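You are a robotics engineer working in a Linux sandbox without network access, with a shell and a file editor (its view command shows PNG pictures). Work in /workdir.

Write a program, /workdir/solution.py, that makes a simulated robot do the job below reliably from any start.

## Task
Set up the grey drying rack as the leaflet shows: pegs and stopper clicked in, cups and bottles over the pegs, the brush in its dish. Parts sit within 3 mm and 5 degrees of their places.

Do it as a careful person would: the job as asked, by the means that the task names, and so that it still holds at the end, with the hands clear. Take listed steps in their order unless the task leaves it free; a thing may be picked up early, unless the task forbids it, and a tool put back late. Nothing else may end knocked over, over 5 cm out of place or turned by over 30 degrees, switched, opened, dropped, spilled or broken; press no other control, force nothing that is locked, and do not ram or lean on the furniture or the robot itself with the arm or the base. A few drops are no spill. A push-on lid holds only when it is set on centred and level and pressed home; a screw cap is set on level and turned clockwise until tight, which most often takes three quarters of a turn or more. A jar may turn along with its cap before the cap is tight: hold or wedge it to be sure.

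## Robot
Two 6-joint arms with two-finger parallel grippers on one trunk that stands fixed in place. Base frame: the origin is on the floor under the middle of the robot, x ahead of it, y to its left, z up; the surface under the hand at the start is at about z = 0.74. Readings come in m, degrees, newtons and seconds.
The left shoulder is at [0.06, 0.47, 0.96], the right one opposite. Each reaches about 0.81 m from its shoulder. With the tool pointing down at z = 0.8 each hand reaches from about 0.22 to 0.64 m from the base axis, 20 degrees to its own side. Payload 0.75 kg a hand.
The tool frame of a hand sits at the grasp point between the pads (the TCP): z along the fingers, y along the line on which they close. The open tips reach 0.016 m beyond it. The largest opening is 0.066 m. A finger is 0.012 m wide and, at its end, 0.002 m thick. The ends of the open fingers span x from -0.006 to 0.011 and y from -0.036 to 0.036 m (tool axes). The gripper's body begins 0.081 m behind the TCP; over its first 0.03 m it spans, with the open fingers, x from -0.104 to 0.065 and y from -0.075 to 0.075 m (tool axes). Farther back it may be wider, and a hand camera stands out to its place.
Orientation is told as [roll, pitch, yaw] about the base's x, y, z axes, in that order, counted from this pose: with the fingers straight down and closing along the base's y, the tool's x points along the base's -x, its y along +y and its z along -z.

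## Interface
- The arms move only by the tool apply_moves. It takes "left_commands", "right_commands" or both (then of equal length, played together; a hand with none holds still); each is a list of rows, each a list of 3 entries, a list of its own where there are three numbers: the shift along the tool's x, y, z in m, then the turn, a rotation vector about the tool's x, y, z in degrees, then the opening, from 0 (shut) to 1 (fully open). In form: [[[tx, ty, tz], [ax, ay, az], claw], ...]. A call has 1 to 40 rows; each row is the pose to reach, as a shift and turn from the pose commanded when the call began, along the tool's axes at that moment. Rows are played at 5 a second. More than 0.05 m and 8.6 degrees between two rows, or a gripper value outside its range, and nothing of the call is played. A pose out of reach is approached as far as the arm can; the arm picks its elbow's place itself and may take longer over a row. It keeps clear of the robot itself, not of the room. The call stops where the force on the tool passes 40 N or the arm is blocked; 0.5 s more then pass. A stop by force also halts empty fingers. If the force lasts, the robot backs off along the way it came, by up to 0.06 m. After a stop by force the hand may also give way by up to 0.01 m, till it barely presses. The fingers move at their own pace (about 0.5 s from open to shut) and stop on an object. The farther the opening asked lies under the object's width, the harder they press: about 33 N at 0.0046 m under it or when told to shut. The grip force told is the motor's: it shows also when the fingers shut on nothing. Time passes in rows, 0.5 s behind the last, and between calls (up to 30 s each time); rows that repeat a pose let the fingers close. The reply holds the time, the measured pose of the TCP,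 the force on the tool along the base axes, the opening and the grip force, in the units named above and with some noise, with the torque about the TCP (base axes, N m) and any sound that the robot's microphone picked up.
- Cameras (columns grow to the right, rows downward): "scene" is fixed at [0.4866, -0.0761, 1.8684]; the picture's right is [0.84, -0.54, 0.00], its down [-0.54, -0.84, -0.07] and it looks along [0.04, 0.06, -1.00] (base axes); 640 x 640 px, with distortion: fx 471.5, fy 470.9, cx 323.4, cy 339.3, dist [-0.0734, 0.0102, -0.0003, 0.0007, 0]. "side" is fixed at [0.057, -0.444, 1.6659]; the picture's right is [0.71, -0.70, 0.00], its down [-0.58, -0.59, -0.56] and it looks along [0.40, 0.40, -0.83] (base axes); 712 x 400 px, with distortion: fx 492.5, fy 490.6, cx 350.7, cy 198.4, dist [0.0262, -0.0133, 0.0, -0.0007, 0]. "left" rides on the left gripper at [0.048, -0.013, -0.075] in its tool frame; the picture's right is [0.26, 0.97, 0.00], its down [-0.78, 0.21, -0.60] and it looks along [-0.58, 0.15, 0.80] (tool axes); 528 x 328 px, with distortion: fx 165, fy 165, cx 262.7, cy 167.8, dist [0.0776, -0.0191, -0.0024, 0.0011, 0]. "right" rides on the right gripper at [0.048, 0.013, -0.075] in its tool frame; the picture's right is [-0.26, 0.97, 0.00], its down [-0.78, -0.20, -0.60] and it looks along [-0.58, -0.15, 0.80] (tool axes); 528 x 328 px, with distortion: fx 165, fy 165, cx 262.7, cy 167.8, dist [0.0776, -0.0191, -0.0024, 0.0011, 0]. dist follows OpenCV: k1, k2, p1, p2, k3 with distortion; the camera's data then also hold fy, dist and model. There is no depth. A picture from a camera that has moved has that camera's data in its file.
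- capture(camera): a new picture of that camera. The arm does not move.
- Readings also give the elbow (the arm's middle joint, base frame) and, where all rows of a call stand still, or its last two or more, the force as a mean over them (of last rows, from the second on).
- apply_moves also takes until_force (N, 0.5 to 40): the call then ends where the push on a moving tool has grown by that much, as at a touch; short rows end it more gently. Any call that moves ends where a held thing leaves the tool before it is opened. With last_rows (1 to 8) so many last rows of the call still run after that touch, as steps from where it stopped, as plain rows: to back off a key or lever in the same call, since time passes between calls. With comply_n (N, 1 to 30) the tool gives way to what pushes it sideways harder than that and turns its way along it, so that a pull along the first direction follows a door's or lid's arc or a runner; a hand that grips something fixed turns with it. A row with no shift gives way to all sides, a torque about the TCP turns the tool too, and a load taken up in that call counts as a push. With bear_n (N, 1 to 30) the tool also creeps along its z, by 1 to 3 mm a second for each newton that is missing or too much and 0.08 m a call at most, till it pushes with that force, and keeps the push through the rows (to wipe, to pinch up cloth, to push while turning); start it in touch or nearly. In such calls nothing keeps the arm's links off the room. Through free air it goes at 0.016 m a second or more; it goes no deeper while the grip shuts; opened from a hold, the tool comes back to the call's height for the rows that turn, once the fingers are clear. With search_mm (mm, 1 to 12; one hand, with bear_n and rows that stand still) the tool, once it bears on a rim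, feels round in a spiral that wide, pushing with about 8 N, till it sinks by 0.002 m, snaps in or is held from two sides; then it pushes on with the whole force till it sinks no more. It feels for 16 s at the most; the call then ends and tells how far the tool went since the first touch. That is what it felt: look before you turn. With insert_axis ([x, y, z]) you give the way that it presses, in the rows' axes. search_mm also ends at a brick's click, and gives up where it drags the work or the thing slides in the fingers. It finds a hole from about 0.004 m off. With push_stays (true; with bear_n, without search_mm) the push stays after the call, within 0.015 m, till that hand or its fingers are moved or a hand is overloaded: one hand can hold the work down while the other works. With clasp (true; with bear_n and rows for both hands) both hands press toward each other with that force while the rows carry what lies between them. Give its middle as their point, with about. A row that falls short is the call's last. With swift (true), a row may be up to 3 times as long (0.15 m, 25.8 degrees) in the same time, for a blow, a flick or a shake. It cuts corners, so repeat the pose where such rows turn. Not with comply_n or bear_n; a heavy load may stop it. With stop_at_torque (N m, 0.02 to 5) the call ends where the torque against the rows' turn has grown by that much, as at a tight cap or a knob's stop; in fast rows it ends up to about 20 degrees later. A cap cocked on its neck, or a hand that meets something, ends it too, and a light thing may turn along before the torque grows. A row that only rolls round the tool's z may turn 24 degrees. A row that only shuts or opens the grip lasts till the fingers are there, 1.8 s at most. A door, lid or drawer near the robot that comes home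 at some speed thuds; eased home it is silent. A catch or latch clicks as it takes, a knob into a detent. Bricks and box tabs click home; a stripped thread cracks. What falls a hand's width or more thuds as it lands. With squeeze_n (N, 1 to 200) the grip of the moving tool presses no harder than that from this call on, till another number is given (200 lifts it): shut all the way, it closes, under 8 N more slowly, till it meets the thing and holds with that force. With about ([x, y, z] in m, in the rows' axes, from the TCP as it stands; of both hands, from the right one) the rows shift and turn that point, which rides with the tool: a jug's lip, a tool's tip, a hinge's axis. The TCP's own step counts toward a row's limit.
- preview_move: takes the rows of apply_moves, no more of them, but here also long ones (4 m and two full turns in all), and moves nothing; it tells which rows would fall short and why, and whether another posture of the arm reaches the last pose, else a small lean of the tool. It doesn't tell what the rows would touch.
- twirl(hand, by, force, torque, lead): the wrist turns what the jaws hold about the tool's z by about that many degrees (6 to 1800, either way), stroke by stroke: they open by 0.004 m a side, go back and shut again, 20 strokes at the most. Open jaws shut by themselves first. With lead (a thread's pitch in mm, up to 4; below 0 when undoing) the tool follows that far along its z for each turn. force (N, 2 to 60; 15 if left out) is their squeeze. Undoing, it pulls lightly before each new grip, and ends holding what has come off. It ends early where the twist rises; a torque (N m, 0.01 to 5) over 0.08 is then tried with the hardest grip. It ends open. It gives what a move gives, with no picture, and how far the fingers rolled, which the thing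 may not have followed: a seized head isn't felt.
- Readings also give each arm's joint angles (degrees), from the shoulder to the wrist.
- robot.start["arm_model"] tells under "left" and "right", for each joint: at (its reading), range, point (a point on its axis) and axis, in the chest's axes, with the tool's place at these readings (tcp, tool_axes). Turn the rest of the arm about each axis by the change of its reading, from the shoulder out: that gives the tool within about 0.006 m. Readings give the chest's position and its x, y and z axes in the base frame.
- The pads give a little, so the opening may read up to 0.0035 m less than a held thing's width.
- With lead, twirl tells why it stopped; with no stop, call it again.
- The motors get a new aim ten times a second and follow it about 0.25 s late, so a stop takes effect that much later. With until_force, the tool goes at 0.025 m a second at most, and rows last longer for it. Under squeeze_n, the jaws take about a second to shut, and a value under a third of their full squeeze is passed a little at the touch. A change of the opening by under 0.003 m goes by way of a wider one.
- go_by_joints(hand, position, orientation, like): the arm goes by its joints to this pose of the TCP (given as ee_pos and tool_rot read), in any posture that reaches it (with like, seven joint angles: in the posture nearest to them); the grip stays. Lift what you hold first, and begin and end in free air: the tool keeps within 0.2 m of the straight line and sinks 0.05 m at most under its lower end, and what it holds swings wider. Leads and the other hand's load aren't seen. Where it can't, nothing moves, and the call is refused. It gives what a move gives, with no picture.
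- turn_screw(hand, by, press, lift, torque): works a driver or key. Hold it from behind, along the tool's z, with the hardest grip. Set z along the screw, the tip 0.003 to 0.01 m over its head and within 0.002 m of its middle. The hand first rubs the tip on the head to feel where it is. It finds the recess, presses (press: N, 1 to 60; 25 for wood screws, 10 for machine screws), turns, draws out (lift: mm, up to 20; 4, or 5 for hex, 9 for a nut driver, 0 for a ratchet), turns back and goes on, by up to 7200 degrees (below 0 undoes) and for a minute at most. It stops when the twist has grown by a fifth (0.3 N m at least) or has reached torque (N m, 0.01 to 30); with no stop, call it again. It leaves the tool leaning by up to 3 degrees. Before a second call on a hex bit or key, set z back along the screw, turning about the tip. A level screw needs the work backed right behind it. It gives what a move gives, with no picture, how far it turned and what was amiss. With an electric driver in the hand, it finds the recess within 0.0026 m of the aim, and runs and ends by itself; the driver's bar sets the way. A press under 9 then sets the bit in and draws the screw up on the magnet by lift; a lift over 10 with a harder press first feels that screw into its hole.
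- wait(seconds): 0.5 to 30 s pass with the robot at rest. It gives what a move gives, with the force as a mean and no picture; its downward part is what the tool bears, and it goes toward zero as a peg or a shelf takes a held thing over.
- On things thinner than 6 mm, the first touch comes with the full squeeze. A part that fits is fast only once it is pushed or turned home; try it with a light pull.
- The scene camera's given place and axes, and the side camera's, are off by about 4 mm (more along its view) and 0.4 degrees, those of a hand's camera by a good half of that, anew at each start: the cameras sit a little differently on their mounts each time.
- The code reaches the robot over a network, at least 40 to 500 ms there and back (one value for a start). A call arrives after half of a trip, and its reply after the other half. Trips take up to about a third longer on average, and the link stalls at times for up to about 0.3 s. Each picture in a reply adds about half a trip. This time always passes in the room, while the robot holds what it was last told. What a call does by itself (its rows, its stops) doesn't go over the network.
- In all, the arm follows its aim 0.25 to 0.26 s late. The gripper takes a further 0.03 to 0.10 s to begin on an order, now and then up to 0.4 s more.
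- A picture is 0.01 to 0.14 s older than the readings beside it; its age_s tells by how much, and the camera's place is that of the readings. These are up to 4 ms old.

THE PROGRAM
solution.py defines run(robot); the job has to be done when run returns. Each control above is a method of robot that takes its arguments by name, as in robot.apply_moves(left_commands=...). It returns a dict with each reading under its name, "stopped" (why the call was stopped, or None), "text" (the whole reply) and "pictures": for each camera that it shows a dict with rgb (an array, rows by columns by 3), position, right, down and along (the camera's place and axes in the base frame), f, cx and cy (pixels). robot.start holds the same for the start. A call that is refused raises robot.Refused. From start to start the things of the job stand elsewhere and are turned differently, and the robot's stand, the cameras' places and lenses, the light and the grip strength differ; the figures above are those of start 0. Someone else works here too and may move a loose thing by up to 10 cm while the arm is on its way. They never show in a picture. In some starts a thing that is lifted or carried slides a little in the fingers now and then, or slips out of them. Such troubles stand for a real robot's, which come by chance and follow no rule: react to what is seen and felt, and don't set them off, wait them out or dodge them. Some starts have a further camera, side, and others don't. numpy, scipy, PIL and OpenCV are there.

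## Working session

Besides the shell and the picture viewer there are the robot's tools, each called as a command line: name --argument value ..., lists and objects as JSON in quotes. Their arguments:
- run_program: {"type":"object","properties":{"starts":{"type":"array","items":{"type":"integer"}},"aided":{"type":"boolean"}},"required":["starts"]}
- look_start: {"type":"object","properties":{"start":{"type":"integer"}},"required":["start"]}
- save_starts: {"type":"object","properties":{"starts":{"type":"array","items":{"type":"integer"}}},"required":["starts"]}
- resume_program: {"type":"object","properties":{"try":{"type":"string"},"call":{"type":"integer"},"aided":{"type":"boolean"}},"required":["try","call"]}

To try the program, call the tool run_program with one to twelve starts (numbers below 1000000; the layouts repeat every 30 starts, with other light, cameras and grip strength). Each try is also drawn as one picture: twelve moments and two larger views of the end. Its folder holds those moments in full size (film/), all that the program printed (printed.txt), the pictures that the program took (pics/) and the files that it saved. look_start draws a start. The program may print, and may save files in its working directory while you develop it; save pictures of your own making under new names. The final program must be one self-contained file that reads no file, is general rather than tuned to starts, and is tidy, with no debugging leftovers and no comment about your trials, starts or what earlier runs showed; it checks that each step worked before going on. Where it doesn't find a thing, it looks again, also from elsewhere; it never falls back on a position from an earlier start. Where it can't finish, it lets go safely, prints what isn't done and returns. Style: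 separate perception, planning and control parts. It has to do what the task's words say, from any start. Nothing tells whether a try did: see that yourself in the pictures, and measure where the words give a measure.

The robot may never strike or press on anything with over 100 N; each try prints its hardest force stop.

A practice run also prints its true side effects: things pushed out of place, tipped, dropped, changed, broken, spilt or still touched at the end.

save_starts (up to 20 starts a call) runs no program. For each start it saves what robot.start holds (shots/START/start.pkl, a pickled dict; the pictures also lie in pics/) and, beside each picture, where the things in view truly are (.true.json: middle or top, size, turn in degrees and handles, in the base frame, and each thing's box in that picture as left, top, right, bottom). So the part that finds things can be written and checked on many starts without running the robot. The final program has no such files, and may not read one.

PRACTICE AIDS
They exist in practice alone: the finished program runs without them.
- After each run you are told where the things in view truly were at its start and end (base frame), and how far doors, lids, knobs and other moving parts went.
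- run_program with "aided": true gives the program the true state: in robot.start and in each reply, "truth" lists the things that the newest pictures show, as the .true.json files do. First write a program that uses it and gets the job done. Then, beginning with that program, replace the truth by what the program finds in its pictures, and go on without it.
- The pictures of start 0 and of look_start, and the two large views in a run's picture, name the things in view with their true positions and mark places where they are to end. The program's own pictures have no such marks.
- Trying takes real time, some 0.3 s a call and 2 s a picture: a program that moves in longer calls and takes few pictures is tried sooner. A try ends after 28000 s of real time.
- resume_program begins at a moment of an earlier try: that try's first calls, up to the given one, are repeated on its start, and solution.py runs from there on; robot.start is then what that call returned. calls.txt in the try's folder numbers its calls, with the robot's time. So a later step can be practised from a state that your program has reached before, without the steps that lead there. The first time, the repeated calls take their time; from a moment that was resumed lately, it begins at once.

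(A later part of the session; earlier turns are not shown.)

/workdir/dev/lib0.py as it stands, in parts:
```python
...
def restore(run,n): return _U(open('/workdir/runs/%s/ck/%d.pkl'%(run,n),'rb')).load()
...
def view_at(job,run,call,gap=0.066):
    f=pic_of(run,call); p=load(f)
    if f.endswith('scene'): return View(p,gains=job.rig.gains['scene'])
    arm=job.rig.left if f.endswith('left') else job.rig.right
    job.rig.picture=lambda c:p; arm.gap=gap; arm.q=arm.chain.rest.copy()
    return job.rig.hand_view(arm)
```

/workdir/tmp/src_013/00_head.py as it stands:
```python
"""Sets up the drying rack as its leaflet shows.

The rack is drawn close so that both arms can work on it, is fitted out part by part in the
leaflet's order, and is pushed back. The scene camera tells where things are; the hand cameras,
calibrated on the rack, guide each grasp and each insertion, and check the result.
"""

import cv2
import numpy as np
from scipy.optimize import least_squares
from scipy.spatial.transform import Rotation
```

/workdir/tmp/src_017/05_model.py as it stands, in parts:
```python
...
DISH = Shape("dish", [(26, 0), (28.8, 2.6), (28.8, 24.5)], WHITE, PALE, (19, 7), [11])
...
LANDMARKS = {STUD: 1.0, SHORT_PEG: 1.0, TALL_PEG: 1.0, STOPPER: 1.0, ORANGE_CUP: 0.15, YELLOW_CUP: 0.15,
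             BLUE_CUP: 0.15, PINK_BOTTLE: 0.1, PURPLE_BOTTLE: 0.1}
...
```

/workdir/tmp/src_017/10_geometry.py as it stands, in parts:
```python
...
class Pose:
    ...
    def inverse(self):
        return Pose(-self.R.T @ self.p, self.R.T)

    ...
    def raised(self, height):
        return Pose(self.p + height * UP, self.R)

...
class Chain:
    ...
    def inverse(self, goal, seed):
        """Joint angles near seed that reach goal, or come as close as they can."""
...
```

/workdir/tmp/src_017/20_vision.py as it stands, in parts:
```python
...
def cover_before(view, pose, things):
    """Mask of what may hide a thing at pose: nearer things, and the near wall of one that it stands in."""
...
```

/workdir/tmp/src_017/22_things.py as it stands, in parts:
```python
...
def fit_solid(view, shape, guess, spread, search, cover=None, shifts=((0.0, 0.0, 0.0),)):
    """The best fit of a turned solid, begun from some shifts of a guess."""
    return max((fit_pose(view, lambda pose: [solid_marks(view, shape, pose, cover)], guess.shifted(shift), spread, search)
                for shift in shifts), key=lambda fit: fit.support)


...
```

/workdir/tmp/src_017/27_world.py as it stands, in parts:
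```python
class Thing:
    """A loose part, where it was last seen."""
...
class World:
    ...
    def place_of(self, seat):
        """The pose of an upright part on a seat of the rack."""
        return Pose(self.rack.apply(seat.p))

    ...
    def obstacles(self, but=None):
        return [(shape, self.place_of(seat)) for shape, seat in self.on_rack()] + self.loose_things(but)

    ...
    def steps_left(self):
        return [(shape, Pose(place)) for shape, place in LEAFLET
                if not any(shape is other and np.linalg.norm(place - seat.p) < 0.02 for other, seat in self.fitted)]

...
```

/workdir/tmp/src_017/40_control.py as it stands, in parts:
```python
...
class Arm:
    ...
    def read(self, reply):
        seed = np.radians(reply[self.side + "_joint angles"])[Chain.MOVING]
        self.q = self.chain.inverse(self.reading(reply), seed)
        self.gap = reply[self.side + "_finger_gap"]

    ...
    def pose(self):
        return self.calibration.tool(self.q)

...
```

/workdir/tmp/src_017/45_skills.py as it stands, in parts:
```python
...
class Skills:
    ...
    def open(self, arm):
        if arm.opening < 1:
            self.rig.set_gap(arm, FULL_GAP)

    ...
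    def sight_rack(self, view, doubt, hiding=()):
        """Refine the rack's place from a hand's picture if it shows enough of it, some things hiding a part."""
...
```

View /workdir/tmp/v.png

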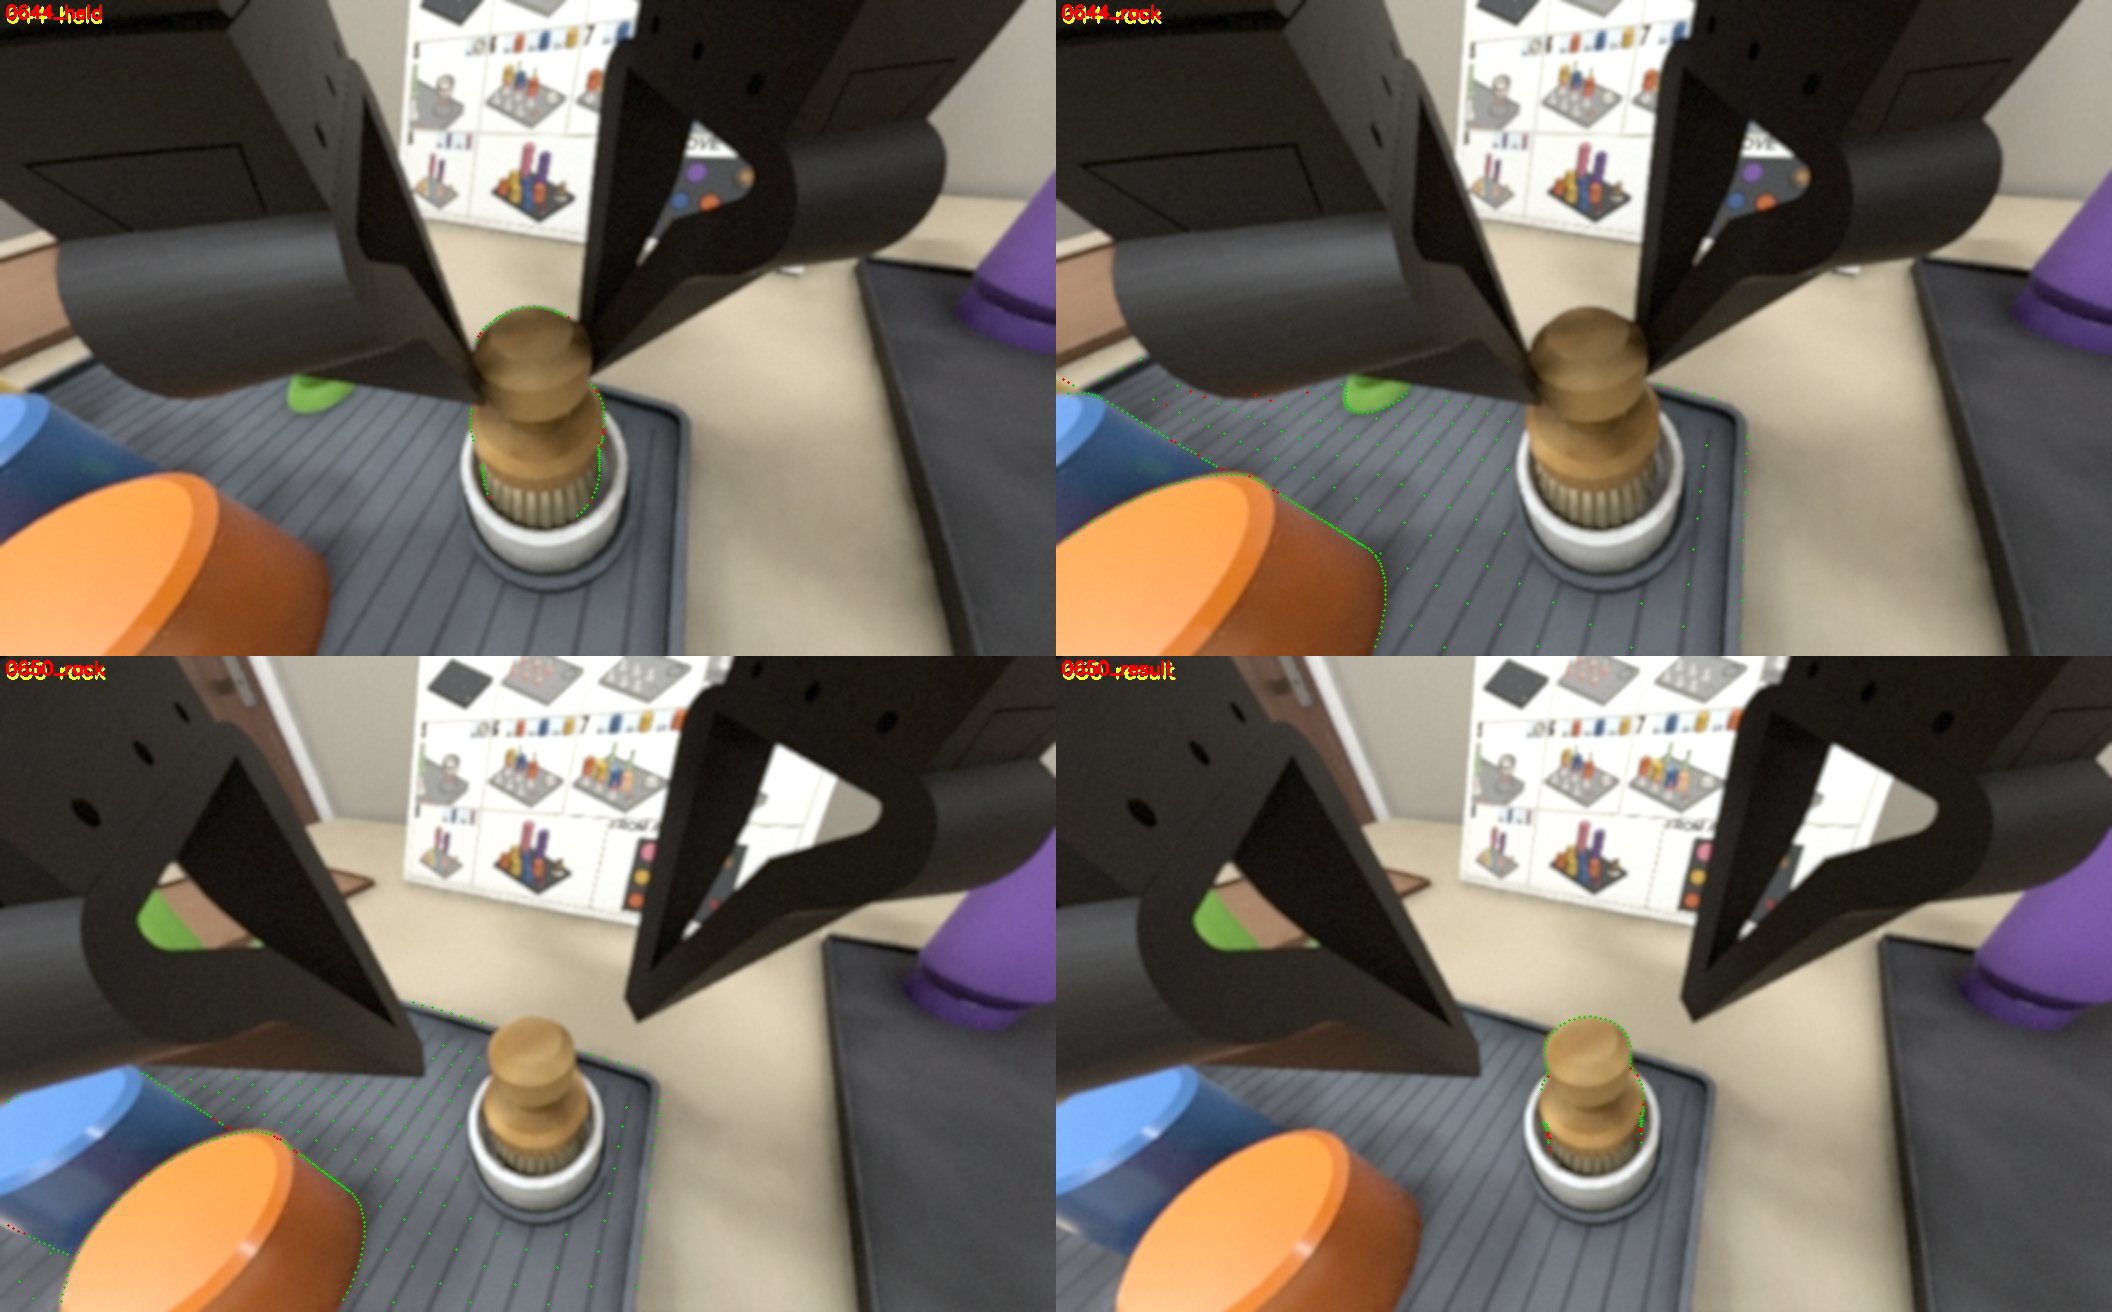

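```bash
cd /workdir; cat > tmp/cases.py <<'E'
exec(open('/workdir/dev/lib0.py').read())
import re,sys
note=lambda *a:None
num=lambda s:[float(x) for x in s.split()]
def cases_of(pattern):
    """(run, ck, call, step, phase, truth error) of the inspections whose truth is known"""
    out=[]
    for f in sorted(glob.glob('/workdir/runs/%s_*/log.txt'%pattern)):
        run=f.split('/')[-2]; L=open(f).read().split('\n')
        ia=[i for i,l in enumerate(L) if 'TRUTH assembled' in l]
        if not ia: continue
        t=np.array([num(x) for x in re.findall(r'[a-z]{3}\[([^\]]*)\]',L[ia[0]].split('|')[1])])
        if len(t)!=10: continue
        names=re.findall(r'([a-z]{3})\[',L[ia[0]].split('|')[1])
        t=t[[8,0,1,2,3,4,5,9,6,7]]; last={}; step=None
        for l in L[:ia[0]]:
            m=re.search(r'CHECKPOINT (\d+) step (\d+)',l)
            if m: ck,step=int(m.group(1)),int(m.group(2))
            if ' inspect ' in l and step and step>=9: last[step]=(run,ck,int(l.split()[0]),step,'place',t[step-9],t)
        out+=last.values(); k=10; ck=None
        for l in L[ia[0]:]:
            m=re.search(r'CHECKPOINT (\d+) step',l)
            if m: ck=int(m.group(1))
            if ' inspect ' in l and ck: out.append((run,ck,int(l.split()[0]),k,'check',t[k-9],t)); k+=1; ck=None
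    return out
def setup(case):
    run,ck,call,step,phase,t,T=case
    job=restore(run,ck); w=job.world; shape,seat=w.steps_left()[0]
    w.loose=[th for th in w.loose if th.shape is not shape or phase=='check' and False]
    thing=Thing(shape,w.place_of(seat)); w.loose.append(thing)
    return job,w,thing,seat,view_at(job,run,call)
E
cat > tmp/b3.py <<'E'
exec(open('/workdir/tmp/cases.py').read())
C=[c for c in cases_of('01[37]') if c[3] in (9,16)]
def measure(case):
    job,w,thing,seat,view=setup(case); shape=thing.shape
    job.skills.sight_rack(view,0.003,[(shape,thing.pose.raised(0.003))]); place=w.place_of(seat)
    fit=fit_solid(view,shape,place,[0.003,0.003,0.0003]+[1e-4]*3,6,cover_before(view,place,w.obstacles(thing)))
    return [*(case[5]-((w.rack.inverse()@fit.pose).p-seat.p)[:2]*1000),fit.support]
def table(name):
    print(name)
    for key in ((9,'place'),(16,'place'),(16,'check')):
        for r in ('013','017'):
            E=np.array([measure(c) for c in C if c[3:5]==key and c[0].startswith(r)]); print('  ',key,r,len(E),'mean',E.mean(0),'sd',E.std(0))
if __name__=='__main__':
    table('as is')
    LANDMARKS[DISH]=1.0
    table('dish landmark')
E
python tmp/b3.py
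```

```text
as is
   (9, 'place') 013 6 mean [0.4  0.08 0.99] sd [0.52 0.54 0.01]
   (9, 'place') 017 10 mean [1.13 0.36 1.  ] sd [0.61 0.57 0.  ]
   (16, 'place') 013 6 mean [ 1.12 -0.03  0.89] sd [0.38 0.34 0.02]
   (16, 'place') 017 10 mean [1.37 0.26 0.89] sd [0.5  0.38 0.05]
   (16, 'check') 013 6 mean [0.41 0.06 0.87] sd [0.43 0.36 0.04]
   (16, 'check') 017 10 mean [1.4  0.41 0.88] sd [0.43 0.38 0.04]
dish landmark
   (9, 'place') 013 6 mean [0.4  0.08 0.99] sd [0.52 0.54 0.01]
   (9, 'place') 017 10 mean [1.13 0.36 1.  ] sd [0.61 0.57 0.  ]
   (16, 'place') 013 6 mean [1.41 0.09 0.9 ] sd [0.58 0.41 0.03]
   (16, 'place') 017 10 mean [1.85 0.52 0.9 ] sd [0.47 0.42 0.05]
   (16, 'check') 013 6 mean [1.01 0.19 0.88] sd [0.81 0.42 0.04]
   (16, 'check') 017 10 mean [1.87 0.64 0.9 ] sd [0.49 0.53 0.04]
```

```bash
cd /workdir; wc -l src/*.py; cat src/00_head.py src/05_model.py
```

```text
    13 src/00_head.py
   106 src/05_model.py
   203 src/10_geometry.py
   299 src/20_vision.py
   102 src/22_things.py
   145 src/23_scene.py
    69 src/25_calib.py
   107 src/27_world.py
   266 src/30_plan.py
   186 src/40_control.py
   414 src/45_skills.py
   251 src/50_job.py
  2161 total
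"""Sets up the drying rack as its leaflet shows.

The rack is drawn close so that both arms can work on it, and is fitted out part by part in the
leaflet's order. The scene camera tells where things are; the hand cameras, calibrated on the rack,
guide each grasp and each insertion, and check the result.
"""

import cv2
import numpy as np
from scipy.optimize import least_squares
from scipy.spatial.transform import Rotation


# ----------------------------------------------------------------------------
# What the things look like (metres)
# ----------------------------------------------------------------------------

TABLE_Z = 0.74
TRAY_Z = 0.744
TABLE = np.array([[0.17, -0.62], [0.82, 0.62]])

BRIGHT = (0.33, 0.34, 0.33)
DARK = (-0.33, -0.34, -0.33)
WHITE = [(0.0, 0.3, 0.7)]
PALE = (-400, 400, -1, 0.15, 0.48)
RACK_GREY = np.array([79.0, 85.0, 91.0])


class Shape:
    """A turned solid.

    profile: (radius, height) pairs in mm from the foot up.
    contrast: mixes of red, green and blue in which it stands out from what is around it.
    colour: its ranges of hue and saturation, and its least brightness.
    grip: the height at which it is gripped, and how far that lies beyond the TCP, in mm.
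    other_grips: further heights at which it can be gripped when it has fallen, in mm."""

    def __init__(self, name, profile, contrast, colour=None, grip=(0, 0), other_grips=()):
        self.name, self.contrast, self.colour = name, contrast, colour
        self.variants = [self] + [Shape(name, profile, contrast, colour, (height, 2)) for height in other_grips]
        self.profile = np.array(profile, float) / 1000
        self.grip_height, self.grip_depth = np.array(grip, float) / 1000
        self.radius, self.height = self.profile.max(0)
        self.grip_width = 2 * np.interp(self.grip_height, self.profile[:, 1], self.profile[:, 0])
        self.lying_lean = min(range(80, 116), key=lambda lean: self.depth_under(0.45 * self.height, lean))
        self.tipping_lean = np.degrees(np.arctan2(self.profile[0, 0], 0.45 * self.height))

    def depth_under(self, height, lean):
        """How far its lowest point lies under the point of its axis at some height, when it leans so."""
        r, z = self.profile.T
        return np.max(r * np.sin(np.radians(lean)) + (height - z) * np.cos(np.radians(lean)))


CUP = [(27.7, 0), (24.7, 53.8), (22.2, 56.8)]
BOTTLE = [(23.9, 0), (23.9, 19.5), (28.4, 27), (28.2, 138), (25.2, 141)]
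SHORT_PEG = Shape("short peg", [(21, 0), (21, 1), (17, 8), (9.3, 9), (8.2, 40), (5.3, 44)],
                  WHITE, PALE, (29, 3), [19, 36])
TALL_PEG = Shape("tall peg", [(16.5, 0), (16.5, 1), (12.8, 8), (8.7, 9), (7.4, 90), (5.2, 94.3)],
                 [(-0.4, 1, -0.6)], (72, 110, 0.42, 1.1, 0.15), (55, 0), [78, 28])
STOPPER = Shape("stopper", [(8.7, 0), (8.7, 7.9), (13, 8), (13, 18.5), (10.3, 21.5)],
                [(1, -0.7, -0.3)], (-8, 11, 0.58, 1.1, 0.22), (16, 10))
DISH = Shape("dish", [(26, 0), (28.8, 2.6), (28.8, 24.5)], WHITE, PALE, (19, 7), [11])
BRUSH = Shape("brush", [(22, 0), (20.5, 22), (21.6, 23), (21.6, 32.3), (19, 33.7), (10.4, 37.6), (10.6, 44),
                        (15.8, 50), (15.7, 61.6), (11.2, 66)],
              [(-0.6, 1.8, -1.2), (0.7, 0.1, -0.9), (0.3, 0.5, -0.3)], (30.5, 43, 0.39, 0.78, 0.22), (56, 6), [27])
ORANGE_CUP, YELLOW_CUP, BLUE_CUP = (Shape(name, CUP, contrast, colour, (44, 2), [29, 14]) for name, contrast, colour in (
    ("orange cup", [(1, -0.3, -0.7), (0.7, 0, 0)], (12, 33, 0.55, 1.1, 0.2)),
    ("yellow cup", [(0.3, 0.7, -1), (0.3, 0.4, 0)], (39.5, 64, 0.45, 1.1, 0.2)),
    ("blue cup", [(-1, 0, 1), (0, 0, 0.7)], (200, 230, 0.34, 1.1, 0.12))))
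PINK_BOTTLE, PURPLE_BOTTLE = (Shape(name, BOTTLE, contrast, colour, (108, 0), [80, 50]) for name, contrast, colour in (
    ("pink bottle", [(1, -1, 0), (0.5, 0, 0)], (322, 358, 0.22, 0.64, 0.25)),
    ("purple bottle", [(0, -1, 1), (0, 0, 0.5)], (250, 290, 0.3, 1.1, 0.15))))

# The rack's frame lies in the middle of its ribbed floor, x away from the robot and y to its left.
RACK_FLOOR = 0.0135
RACK_HALF = np.array([0.127, 0.165])
RACK_RIM = 0.005
RIB_PITCH = 0.01256
RIB_WIDTH = 0.0015
STUD = Shape("stud", [(4.9, 0), (4.9, 10.3), (3.5, 11.8)], [BRIGHT])
DRAIN = Shape("drain", [(16, 0), (16, 10)], [BRIGHT])
RING = Shape("ring", [(33, 0), (33, 5)], [BRIGHT])
STUDS = np.array([[-85, 120], [-85, 38], [-85, -44], [-3, 120], [-3, 38], [-3, -44], [81, 115], [81, 15]]) / 1000
DRAIN_AT = np.array([-0.060, -0.122])
RING_AT = np.array([0.074, -0.115])
WALL = 0.003
# How much each kind counts as a mark of the rack that it stands on.
LANDMARKS = {STUD: 1.0, SHORT_PEG: 1.0, TALL_PEG: 1.0, STOPPER: 1.0, ORANGE_CUP: 0.15, YELLOW_CUP: 0.15,
             BLUE_CUP: 0.15, PINK_BOTTLE: 0.1, PURPLE_BOTTLE: 0.1}

# The leaflet's steps: each part with its place on the rack.
LEAFLET = ([(SHORT_PEG, (*STUDS[k], 0)) for k in (5, 2, 4, 1, 3, 0)]
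           + [(TALL_PEG, (*STUDS[k], 0)) for k in (7, 6)]
           + [(STOPPER, (*DRAIN_AT, 0.002)), (DISH, (*RING_AT, 0))]
           + [(cup, (*STUDS[k], 0)) for cup, k in ((YELLOW_CUP, 3), (BLUE_CUP, 4), (ORANGE_CUP, 5),
                                                   (ORANGE_CUP, 0), (YELLOW_CUP, 1), (BLUE_CUP, 2))]
           + [(BRUSH, (*RING_AT, 0.0045)), (PINK_BOTTLE, (*STUDS[6], 0)), (PURPLE_BOTTLE, (*STUDS[7], 0))])

# For each kind: how high above its seat it passes over what it goes on, and where it must be in line.
WAY_IN = {SHORT_PEG: (0.015, 0.015), TALL_PEG: (0.015, 0.015), STOPPER: (0.011, 0.011), DISH: (0.012, 0.009),
          BRUSH: (0.027, 0.005), ORANGE_CUP: (0.05, 0.011), YELLOW_CUP: (0.05, 0.011), BLUE_CUP: (0.05, 0.011),
          PINK_BOTTLE: (0.1, 0.011), PURPLE_BOTTLE: (0.1, 0.011)}
# For what clicks in: how high it sits once started, and the height and finger gap at which it is pressed.
CLICK = {SHORT_PEG: (0.0095, 0.0085, 0.024), TALL_PEG: (0.0095, 0.0085, 0.021), STOPPER: (0.0052, 0.0215, 0.008)}

# A finger in the tool's frame, y counted outwards from its pad: knee, tip (two corners) and root.
FINGER_EDGE = np.array([[17.2, 23.5, -31.0], [8.6, 0.1, 16.0], [-2.0, 0.2, 16.2], [-22.0, 5.6, -40.0]]) / 1000
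FINGER_HULLS = [np.array(corners) / 1000 for corners in (
    [[8.6, 0, 16], [-2, 0, 16], [19, 27, -38], [20, 0, -40], [-22, 5, -40], [-20, 27, -40], [-28, 5, -62], [20, 0, -62]],
    [[x, y, z] for y in (1, 24) for x, z in ((17, -38), (25, -44), (28.5, -51), (27, -60), (5, -75), (-25, -60))])]

# The gripper's body as boxes in the tool's frame: rail, camera, the bracket opposite it, and wrist.
HAND_BOXES = [((-0.033, -0.077, -0.125), (0.033, 0.077, -0.080)), ((0.03, -0.028, -0.115), (0.067, 0.028, -0.068)),
              ((-0.106, -0.028, -0.13), (-0.03, 0.028, -0.080)), ((-0.05, -0.04, -0.23), (0.05, 0.04, -0.125))]
FULL_GAP = 0.066
PAD_MIDDLE = 0.0025
TIP_MIDDLE, TIP_CORNER = np.array([0.0033, 0, 0.016]), np.array([0.0076, 0, 0.016])
PLATFORM_EDGE, PLATFORM_Z = 0.168, 0.83
LEAFLET_FOOT, LEAFLET_SLOPE, LEAFLET_HALF = 0.728, 0.58, 0.24
```

```bash
cd /workdir; cat src/10_geometry.py src/20_vision.py
```

```text
# ----------------------------------------------------------------------------
# Geometry
# ----------------------------------------------------------------------------

UP = np.array([0.0, 0.0, 1.0])
TOOL_DOWN = np.diag([-1.0, 1.0, -1.0])


def unit(v):
    v = np.asarray(v, float)
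    return v / np.maximum(np.linalg.norm(v, axis=-1, keepdims=True), 1e-12)


def rot(vector):
    """Rotation matrix of a rotation vector (radians)."""
    return cv2.Rodrigues(np.asarray(vector, float))[0]


def rotvec(matrix):
    return Rotation.from_matrix(matrix).as_rotvec()


def rot_z(degrees):
    return rot([0.0, 0.0, np.radians(degrees)])


def rot_between(a, b):
    """The smallest rotation that turns unit vector a into unit vector b."""
    axis = np.cross(a, b)
    size = np.linalg.norm(axis)
    if size < 1e-9:
        return np.eye(3) if a @ b > 0 else rot(np.pi * unit(np.cross(a, [0.6, 0.7, 0.4])))
    return rot(axis / size * np.arctan2(size, a @ b))


def angle_between(a, b):
    return float(np.degrees(np.arccos(np.clip(unit(a) @ unit(b), -1.0, 1.0))))


def heading(v):
    return float(np.degrees(np.arctan2(v[1], v[0])))


def wrap(degrees):
    return (degrees + 180.0) % 360.0 - 180.0


def box_corners(low, high):
    return np.stack(np.meshgrid(*zip(low, high)), -1).reshape(-1, 3)


class Pose:
    """A rigid frame: origin p, and axes in the columns of R."""

    def __init__(self, p=(0.0, 0.0, 0.0), R=None):
        self.p = np.array(p, float)
        self.R = np.eye(3) if R is None else np.array(R, float)

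    def __matmul__(self, other):
        return Pose(self.p + self.R @ other.p, self.R @ other.R)

    def inverse(self):
        return Pose(-self.R.T @ self.p, self.R.T)

    def apply(self, points):
        return np.asarray(points, float) @ self.R.T + self.p

    def shifted(self, shift):
        return Pose(self.p + shift, self.R)

    def raised(self, height):
        return Pose(self.p + height * UP, self.R)

    def nudged(self, step):
        """Shifted by step[:3], and turned about its own origin by step[3:]."""
        return Pose(self.p + step[:3], rot(step[3:]) @ self.R)

    def step_to(self, other):
        return np.r_[other.p - self.p, rotvec(other.R @ self.R.T)]

    @property
    def axis(self):
        return self.R[:, 2]

    @property
    def lean(self):
        return angle_between(self.axis, UP)

    @property
    def yaw(self):
        return heading(self.R[:, 0])


def leaning(lean, towards):
    """Axes of a thing whose top leans towards a heading."""
    return rot_z(towards) @ rot([0.0, np.radians(lean), 0.0])


def untwisted(pose):
    """The pose of a turned solid without any twist about its axis; a lean too small to be sure of is dropped."""
    return Pose(pose.p, leaning(pose.lean, heading(pose.axis)) if pose.lean > 4 else None)


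def resting(shape, point, lean, towards):
    """The pose of a leaning thing that touches the ground with its middle over a point of it."""
    R = leaning(lean, towards) if lean else np.eye(3)
    return Pose(point + shape.depth_under(shape.height / 2, lean) * UP - shape.height / 2 * R[:, 2], R)


def middle_of(shape, pose):
    return pose.p + pose.axis * shape.height / 2


def turn_between(A, B):
    """The angle between sets of axes, in degrees."""
    return np.degrees(np.arccos(np.clip((np.sum(A * B, (-2, -1)) - 1) / 2, -1.0, 1.0)))


def tool_axes(azimuth, tilt):
    """Tool pointing down, then leaning out by tilt towards azimuth; its jaws close level."""
    return rot_z(azimuth) @ rot([0.0, -np.radians(tilt), 0.0]) @ TOOL_DOWN


def axes_of_reading(angles):
    return Rotation.from_euler("xyz", angles, degrees=True).as_matrix() @ TOOL_DOWN


def reading_of_axes(R):
    return Rotation.from_matrix(R @ TOOL_DOWN).as_euler("xyz", degrees=True)


class Chain:
    """Forward and inverse kinematics of one arm, from the model that the robot reports."""

    MOVING = [0, 1, 3, 4, 5, 6]

    def __init__(self, start, side):
        model = start["arm_model"][side]
        chest = Pose(start["chest position"], np.array(start["chest axes"]).T)
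        self.rest = np.radians(model["at"])[self.MOVING]
        self.limits = np.radians(model["range"])[self.MOVING]
        self.points = chest.apply(model["point"])[self.MOVING]
        self.axes = unit(np.array(model["axis"])[self.MOVING] @ chest.R.T)
        axes = Rotation.from_matrix(np.array(model["tool_axes"]).T).as_matrix()
        self.tool = chest @ Pose(model["tcp"], axes)
        self.shoulder = self.points[1]
        self.hand_length = np.linalg.norm(self.tool.p - self.points[4])

    def _links(self, q):
        R, t = np.eye(3), np.zeros(3)
        axes, points = [], []
        for axis, point, turn in zip(self.axes, self.points, q - self.rest):
            axes.append(R @ axis)
            points.append(R @ point + t)
            r = rot(axis * turn)
            t = t + R @ (point - r @ point)
            R = R @ r
        return Pose(t, R) @ self.tool, np.array(axes), np.array(points)

    def joint_places(self, q):
        return self._links(q)[2]

    def forward(self, q):
        """The tool's pose and its Jacobian."""
        pose, axes, points = self._links(q)
        return pose, np.vstack([np.cross(axes, pose.p - points).T, axes.T])

    def inverse(self, goal, seed):
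        """Joint angles near seed that reach goal, or come as close as they can."""
        q = np.array(seed, float)
        for _ in range(40):
            pose, J = self.forward(q)
            error = pose.step_to(goal)
            if np.abs(error).max() < 1e-6:
                break
            step = np.linalg.solve(J.T @ J + 1e-6 * np.eye(6), J.T @ error)
            q += step * min(1.0, 0.3 / max(np.abs(step).max(), 1e-9))
        return q

    def posture(self, pose):
        """The joint angles for a pose, with the wrist bent the usual way."""
        seed = self.rest.copy()
        seed[0] += self.axes[0, 2] * np.radians(wrap(heading(pose.p - self.shoulder) - heading(self.tool.p - self.shoulder)))
        q = self.inverse(pose, seed)
        if np.sin(q[4]) < 0:
            q[3:] = q[3] + np.pi, -q[4], q[5] + np.pi
        return np.radians(wrap(np.degrees(q)))

    def follows(self, path, q):
        """Whether from a posture it can follow some poses, within its joints' ranges and with the wrist well bent."""
        for pose in path:
            q = self.inverse(pose, q)
            if (np.any((q < self.limits[:, 0] + 0.08) | (q > self.limits[:, 1] - 0.08)) or abs(q[3]) > np.pi / 2
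                    or q[4] < 0.15 or np.abs(self.forward(q)[0].step_to(pose)).max() > 1e-4):
                return False
        return True

    def reaches(self, pose):
        return self.follows([pose], self.posture(pose))

    def stretch(self, pose):
        """Distance from the shoulder to the wrist."""
        return np.linalg.norm(pose.p - self.hand_length * pose.axis - self.shoulder)
# ----------------------------------------------------------------------------
# Perception: pictures, outlines and model fitting
# ----------------------------------------------------------------------------

class View:
    """A picture together with its lens and the camera's pose (x right, y down, z along)."""

    def __init__(self, picture, pose=None, gains=(1.0, 1.0, 1.0)):
        self.rgb = np.asarray(picture["rgb"], np.float32) * np.asarray(gains, np.float32)
        self.height, self.width = self.rgb.shape[:2]
        self.focal = np.array([picture["f"], picture.get("fy", picture["f"])], float)
        self.centre = np.array([picture["cx"], picture["cy"]], float)
        self.dist = np.array(picture.get("dist", np.zeros(5)), float)
        self.pose = pose or stated_pose(picture)
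        self.blind = np.zeros((self.height, self.width), np.uint8)
        self.likenesses = {}

    def likeness(self, colour):
        """How well each pixel falls within a colour's ranges, from 0 to 1."""
        if colour not in self.likenesses:
            rgb = cv2.GaussianBlur(self.rgb, (0, 0), 0.6)
            hue, saturation, value = np.moveaxis(cv2.cvtColor(rgb / 255, cv2.COLOR_RGB2HSV), -1, 0)
            first, last, palest, deepest, darkest = colour
            room = [((last - first) / 2 - np.abs(wrap(hue - (first + last) / 2))) / 4,
                    (saturation - palest) / 0.08, (deepest - saturation) / 0.08, (value - darkest) / 0.12]
            likeness = np.clip(np.minimum.reduce(room) + 0.5, 0, 1).astype(np.float32)
            if colour is PALE:
                likeness *= whiter_than_ground(rgb)
            else:
                likeness[within_patches(likeness > 0.5) & (value > 0.62) & (saturation < palest + 0.04)] = 1
            self.likenesses[colour] = likeness
        return self.likenesses[colour]

    def project(self, points, pose=None):
        pose = pose or self.pose
        local = (np.asarray(points, float) - pose.p) @ pose.R
        xy = local[..., :2] / np.maximum(local[..., 2:], 1e-3)
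        radius = np.maximum(np.linalg.norm(xy, axis=-1, keepdims=True), 1e-9)
        x, y = np.moveaxis(xy * np.minimum(1.0, 1.9 / radius), -1, 0)   # the lens model holds up to here
        k1, k2, p1, p2, k3 = self.dist
        r2 = x * x + y * y
        gain = 1 + r2 * (k1 + r2 * (k2 + r2 * k3))
        bent = np.stack([x * gain + 2 * p1 * x * y + p2 * (r2 + 2 * x * x),
                         y * gain + 2 * p2 * x * y + p1 * (r2 + 2 * y * y)], -1)
        return bent * np.clip(radius / 1.9, 1.0, 8.0) * self.focal + self.centre

    def rays(self, pixels):
        K = np.array([[self.focal[0], 0, self.centre[0]], [0, self.focal[1], self.centre[1]], [0, 0, 1]])
        flat = cv2.undistortPointsIter(np.asarray(pixels, float).reshape(-1, 1, 2), K, self.dist,
                                       None, None, (3, 30, 1e-8)).reshape(-1, 2)
        return unit(np.c_[flat, np.ones(len(flat))] @ self.pose.R.T)

    def on_plane(self, pixels, z):
        rays = self.rays(pixels)
        return self.pose.p + rays * ((z - self.pose.p[2]) / rays[:, 2:])

    def depth(self, points):
        return (np.asarray(points, float) - self.pose.p) @ self.pose.axis

    def inside(self, pixels, margin=2):
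        return np.all((pixels >= margin) & (pixels <= [self.width - 1 - margin, self.height - 1 - margin]), -1)

    def lookup(self, image, pixels):
        index = np.clip(np.rint(pixels).astype(int), 0, [self.width - 1, self.height - 1])
        return image[index[..., 1], index[..., 0]]

    def sample(self, pixels):
        """Colours at a two-dimensional array of pixels."""
        pixels = pixels.astype(np.float32)
        return cv2.remap(self.rgb, pixels[..., 0], pixels[..., 1], cv2.INTER_LINEAR,
                         borderMode=cv2.BORDER_REPLICATE)

    def fill(self, image, points, value):
        """Paint the convex hull of some points into an image."""
        if self.depth(points).max() > 0.005:
            hull = cv2.convexHull(np.rint(self.project(points) * 16).astype(np.int32))
            cv2.fillConvexPoly(image, hull, value, shift=4)


def whiter_than_ground(rgb):
    """From 0 to 1: how clearly each pixel is less yellow, or much brighter, than what lies around it."""
    ground = cv2.medianBlur(np.clip(rgb, 1, 255).astype(np.uint8), 71).astype(np.float32)
    bluer = rgb[..., 2] / np.maximum(rgb[..., 0], 1) - ground[..., 2] / ground[..., 0]
    brighter = rgb.min(2) / ground.min(2) - 1
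    return np.clip(np.maximum(bluer / 0.05, brighter / 0.4) - 0.5, 0, 1)


def within_patches(mask):
    """The convex hulls of a mask's patches, which take in the glare on them."""
    hulls = np.zeros(mask.shape, np.uint8)
    for outline in cv2.findContours(mask.astype(np.uint8), cv2.RETR_EXTERNAL, cv2.CHAIN_APPROX_SIMPLE)[0]:
        if cv2.contourArea(outline) > 20:
            cv2.fillConvexPoly(hulls, cv2.convexHull(outline), 1)
    return hulls > 0


def stated_pose(picture):
    axes = np.array([picture["right"], picture["down"], picture["along"]], float).T
    return Pose(picture["position"], Rotation.from_matrix(axes).as_matrix())


def circle(radius, z, count=24):
    angle = np.linspace(0, 2 * np.pi, count, endpoint=False)
    return np.c_[radius * np.cos(angle), radius * np.sin(angle), np.full(count, z)]


def draw_solid(view, image, shape, pose, value):
    rings = [pose.apply(circle(r, z)) for r, z in shape.profile]
    for lower, upper in zip(rings, rings[1:]):
        view.fill(image, np.vstack([lower, upper]), value)


def solid_outline(view, shape, pose, spacing=2.5):
    """Points of a turned solid that lie on its outline, and their outward normals, in its own frame."""
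    eye = pose.inverse().apply(view.pose.p)
    away, facing = np.hypot(eye[0], eye[1]), np.arctan2(eye[1], eye[0])
    pitch = spacing * max(view.depth(middle_of(shape, pose)), 0.05) / view.focal[0]
    profile = np.vstack([[0, shape.profile[0, 1]], shape.profile, [0, shape.profile[-1, 1]]])
    along = np.diff(profile, axis=0)
    faces = unit(np.c_[along[:, 1], -along[:, 0]])
    points, normals = [], []
    for (r, z), below, above in zip(profile[1:-1], faces, faces[1:]):
        if below[0] * above[1] - below[1] * above[0] <= 0:
            continue
        angle = np.linspace(0, 2 * np.pi, max(12, int(2 * np.pi * r / pitch)), endpoint=False)
        seen = [face[0] * (away * np.cos(angle) - r) + face[1] * (eye[2] - z) for face in (below, above)]
        edge = seen[0] * seen[1] < 0
        normal = unit(np.outer(np.abs(seen[1][edge]), below) + np.outer(np.abs(seen[0][edge]), above))
        points.append(np.c_[np.full(edge.sum(), r), angle[edge], np.full(edge.sum(), z)])
        normals.append(normal)
    for (r, z), step, face in zip(profile, along, faces):
        if abs(face[0]) < 1e-6 or away < 1e-6:
            continue
        cosine = (r - face[1] * (eye[2] - z) / face[0]) / away
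        if abs(cosine) < 1:
            count = max(1, int(np.hypot(*step) / pitch))
            share = (np.arange(count) + 0.5) / count
            for angle in (np.arccos(cosine), -np.arccos(cosine)):
                points.append(np.c_[r + share * step[0], np.full(count, angle), z + share * step[1]])
                normals.append(np.tile(face, (count, 1)))
    (r, angle, z), normals = np.vstack(points).T, np.vstack(normals)
    c, s = np.cos(angle + facing), np.sin(angle + facing)
    return np.c_[r * c, r * s, z], np.c_[normals[:, 0] * c, normals[:, 0] * s, normals[:, 1]]


class Marks:
    """Model points (in a body's frame) where the picture should show an edge, or a dark line of some width."""

    def __init__(self, view, pose, points, normals, contrast, line=0.0, weight=1.0):
        self.points, self.contrast, self.line, self.weight = points, np.array(contrast, np.float32), line, weight
        world, outward = pose.apply(points), normals @ pose.R.T
        self.pixels = view.project(world)
        along = unit(np.cross(world - view.pose.p, outward))
        tangent = unit(view.project(world + 1e-4 * along) - self.pixels)
        across = np.c_[-tangent[:, 1], tangent[:, 0]]
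        scale = np.sum(across * (view.project(world + 1e-4 * outward) - self.pixels), 1) / 1e-4
        self.across = across * np.sign(scale)[:, None]
        self.flank = np.clip(np.abs(scale) * line + 3, 4, 12).astype(int)
        self.keep((view.depth(world) > 0.02) & view.inside(self.pixels, 3) & (view.lookup(view.blind, self.pixels) == 0))

    def keep(self, chosen):
        self.points, self.pixels = self.points[chosen], self.pixels[chosen]
        self.across, self.flank = self.across[chosen], self.flank[chosen]
        return self

    def __len__(self):
        return len(self.points)

    def response(self, view, reach):
        """How well each place across each mark looks like it, in half-pixel steps up to reach."""
        margin = int(self.flank.max()) if self.line else 2
        steps = np.arange(-2 * reach - margin, 2 * reach + margin + 1) * 0.5
        line = self.pixels[:, None] + steps[None, :, None] * self.across[:, None]
        side = np.c_[-self.across[:, 1], self.across[:, 0]][:, None]
        tone = (view.sample(line - side) + view.sample(line) + view.sample(line + side)) @ self.contrast.T / 3
        if not self.line:
            return ((tone[:, :-4] + tone[:, 1:-3] - tone[:, 3:-1] - tone[:, 4:]) / 2).max(2)
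        row, middle, flank = np.arange(len(tone))[:, None], margin + np.arange(4 * reach + 1), self.flank[:, None]
        left, right = tone[row, middle - flank], tone[row, middle + flank]
        core = (tone[row, middle - flank // 3] + tone[row, middle] + tone[row, middle + flank // 3]) / 3
        return ((left + right) / 2 - core - 0.4 * np.abs(left - right)).max(2)

    def measure(self, view, reach):
        """Offset of the best match across each mark, and how far it can be trusted (0 to 1)."""
        score = self.response(view, reach)
        steps = (np.arange(score.shape[1]) - 2 * reach) * 0.5
        peak = np.zeros_like(score, bool)
        peak[:, 1:-1] = (score[:, 1:-1] >= score[:, :-2]) & (score[:, 1:-1] > score[:, 2:])
        rating = np.where(peak, np.sqrt(np.maximum(score, 0)) * np.exp(-0.5 * (steps / reach) ** 2), 0)
        best = np.clip(rating.argmax(1), 1, score.shape[1] - 2)
        row = np.arange(len(score))
        left, top, right = score[row, best - 1], score[row, best], score[row, best + 1]
        fine = 0.5 * (left - right) / np.minimum(left - 2 * top + right, -1e-6)
        floor = 1.5 if self.line else 4.0
        trust = np.clip(top / floor - 1, 0, 3) / 3 * (rating[row, best] > 0)
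        return steps[best] + 0.5 * np.clip(fine, -1, 1), trust


def solid_marks(view, shape, pose, cover=None, seat=None):
    """Marks on the visible outline of a solid; seat is its pose within a larger body at pose."""
    place = pose if seat is None else pose @ seat
    points, normals = solid_outline(view, shape, place)
    if seat is not None:
        points, normals = seat.apply(points), normals @ seat.R.T
    marks = Marks(view, pose, points, normals, shape.contrast)
    own = np.zeros_like(view.blind)
    draw_solid(view, own, shape, place, 1)
    marks.keep(view.lookup(own, marks.pixels + 1.8 * marks.across) == 0)
    if cover is not None:
        marks.keep(view.lookup(cover, marks.pixels) == 0)
    return marks


def cover_of(view, things, grow=2):
    """Mask of what the (shape, pose) pairs hide."""
    image = np.zeros_like(view.blind)
    for shape, pose in things:
        if view.depth(middle_of(shape, pose)) > 0.02:
            draw_solid(view, image, shape, pose, 1)
    return cv2.dilate(image, np.ones((2 * grow + 1, 2 * grow + 1), np.uint8))


def cover_before(view, pose, things):
    """Mask of what may hide a thing at pose: nearer things, and the near wall of one that it stands in."""
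    away = lambda other: np.linalg.norm((other.p - view.pose.p)[:2])
    around = lambda other: np.linalg.norm((other.p - pose.p)[:2]) < 0.015
    image = cover_of(view, [(shape, other) for shape, other in things if away(other) < away(pose) and not around(other)])
    for shape, other in things:
        if shape in (DISH, RING) and around(other):
            rings = [other.apply(circle(shape.radius - WALL - 0.001, shape.height + 0.001)),
                     other.apply(circle(shape.radius, 0))]
            for k in np.nonzero((rings[1] - other.p)[:, :2] @ unit((view.pose.p - other.p)[:2]) > -0.01)[0]:
                view.fill(image, np.array([ring[k - n] for ring in rings for n in (0, 1)]), 1)
    return image


def best_shift(view, groups, reach):
    """The shift in the picture, up to reach pixels, that lays most marks on fitting edges."""
    grid = np.arange(-reach, reach + 1.0)
    shifts = np.stack(np.meshgrid(grid, grid), -1).reshape(-1, 2)
    shifts = shifts[np.hypot(*shifts.T) <= reach]
    total = np.zeros(len(shifts))
    for marks in groups:
        if len(marks) and not marks.line:
            score = np.sqrt(np.clip(marks.response(view, reach), 0, 40))
            index = np.rint(2 * (marks.across @ shifts.T + reach)).astype(int)
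            total += marks.weight * np.take_along_axis(score, index, 1).sum(0)
    return shifts[np.argmax(total * (1 - 0.1 * np.sum(shifts ** 2, 1) / reach ** 2))]


class Fit:
    """A fitted pose, with the share of its marks that the picture confirms and its information matrix."""

    def __init__(self, pose, support=0.0, count=0, information=None):
        self.pose, self.support, self.count = pose, support, count
        self.information = np.zeros((6, 6)) if information is None else information

    def good(self, support=0.5, count=12):
        return self.support >= support and self.count >= count


def fit_pose(view, marks_at, prior, spread, search=0, reaches=(4, 3, 2, 2), begin=None):
    """Move a body from its prior pose until its marks lie on the picture's edges.

    marks_at(pose) lists its marks, spread holds the prior's six standard deviations, and
    search is how many pixels far to look for it first."""
    pose = begin or prior
    stiffness = np.diag(1.0 / np.asarray(spread, float) ** 2)

    def jacobian(world):
        here = view.project(world)
        moves = [np.tile(e, (len(world), 1)) for e in np.eye(3)] + [np.cross(e, world - pose.p) for e in np.eye(3)]
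        return here, np.stack([(view.project(world + 1e-5 * m) - here) / 1e-5 for m in moves], -1)

    if search:
        groups = [m for m in marks_at(pose) if len(m)]
        if not groups:
            return Fit(pose)
        shift = best_shift(view, groups, search)
        J = jacobian(pose.apply(np.vstack([m.points for m in groups])))[1].mean(0)
        pose = pose.nudged(np.linalg.solve(25 * J.T @ J + stiffness, 25 * J.T @ shift))
    for reach in reaches:
        groups = [m for m in marks_at(pose) if len(m)]
        if sum(map(len, groups)) < 6:
            return Fit(pose)
        offset, trust = (np.concatenate(x) for x in zip(*[m.measure(view, reach) for m in groups]))
        points, across = np.vstack([m.points for m in groups]), np.vstack([m.across for m in groups])
        found = np.vstack([m.pixels for m in groups]) + offset[:, None] * across
        weight = np.concatenate([np.full(len(m), m.weight) for m in groups])
        for scale in (reach / 2, reach / 3, reach / 4):
            here, J = jacobian(pose.apply(points))
            miss = np.sum((found - here) * across, 1)
            J = np.einsum("ni,nij->nj", across, J)
            w = weight * trust / (1 + (miss / scale) ** 2) ** 2
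            information = J.T @ (w[:, None] * J)
            pose = pose.nudged(np.linalg.solve(information + stiffness,
                                               J.T @ (w * miss) + stiffness @ pose.step_to(prior)))
    hits = (np.abs(miss) < 1.0) & (trust > 0.15)
    return Fit(pose, float(np.average(hits, weights=weight)), int(hits.sum()), information)
```

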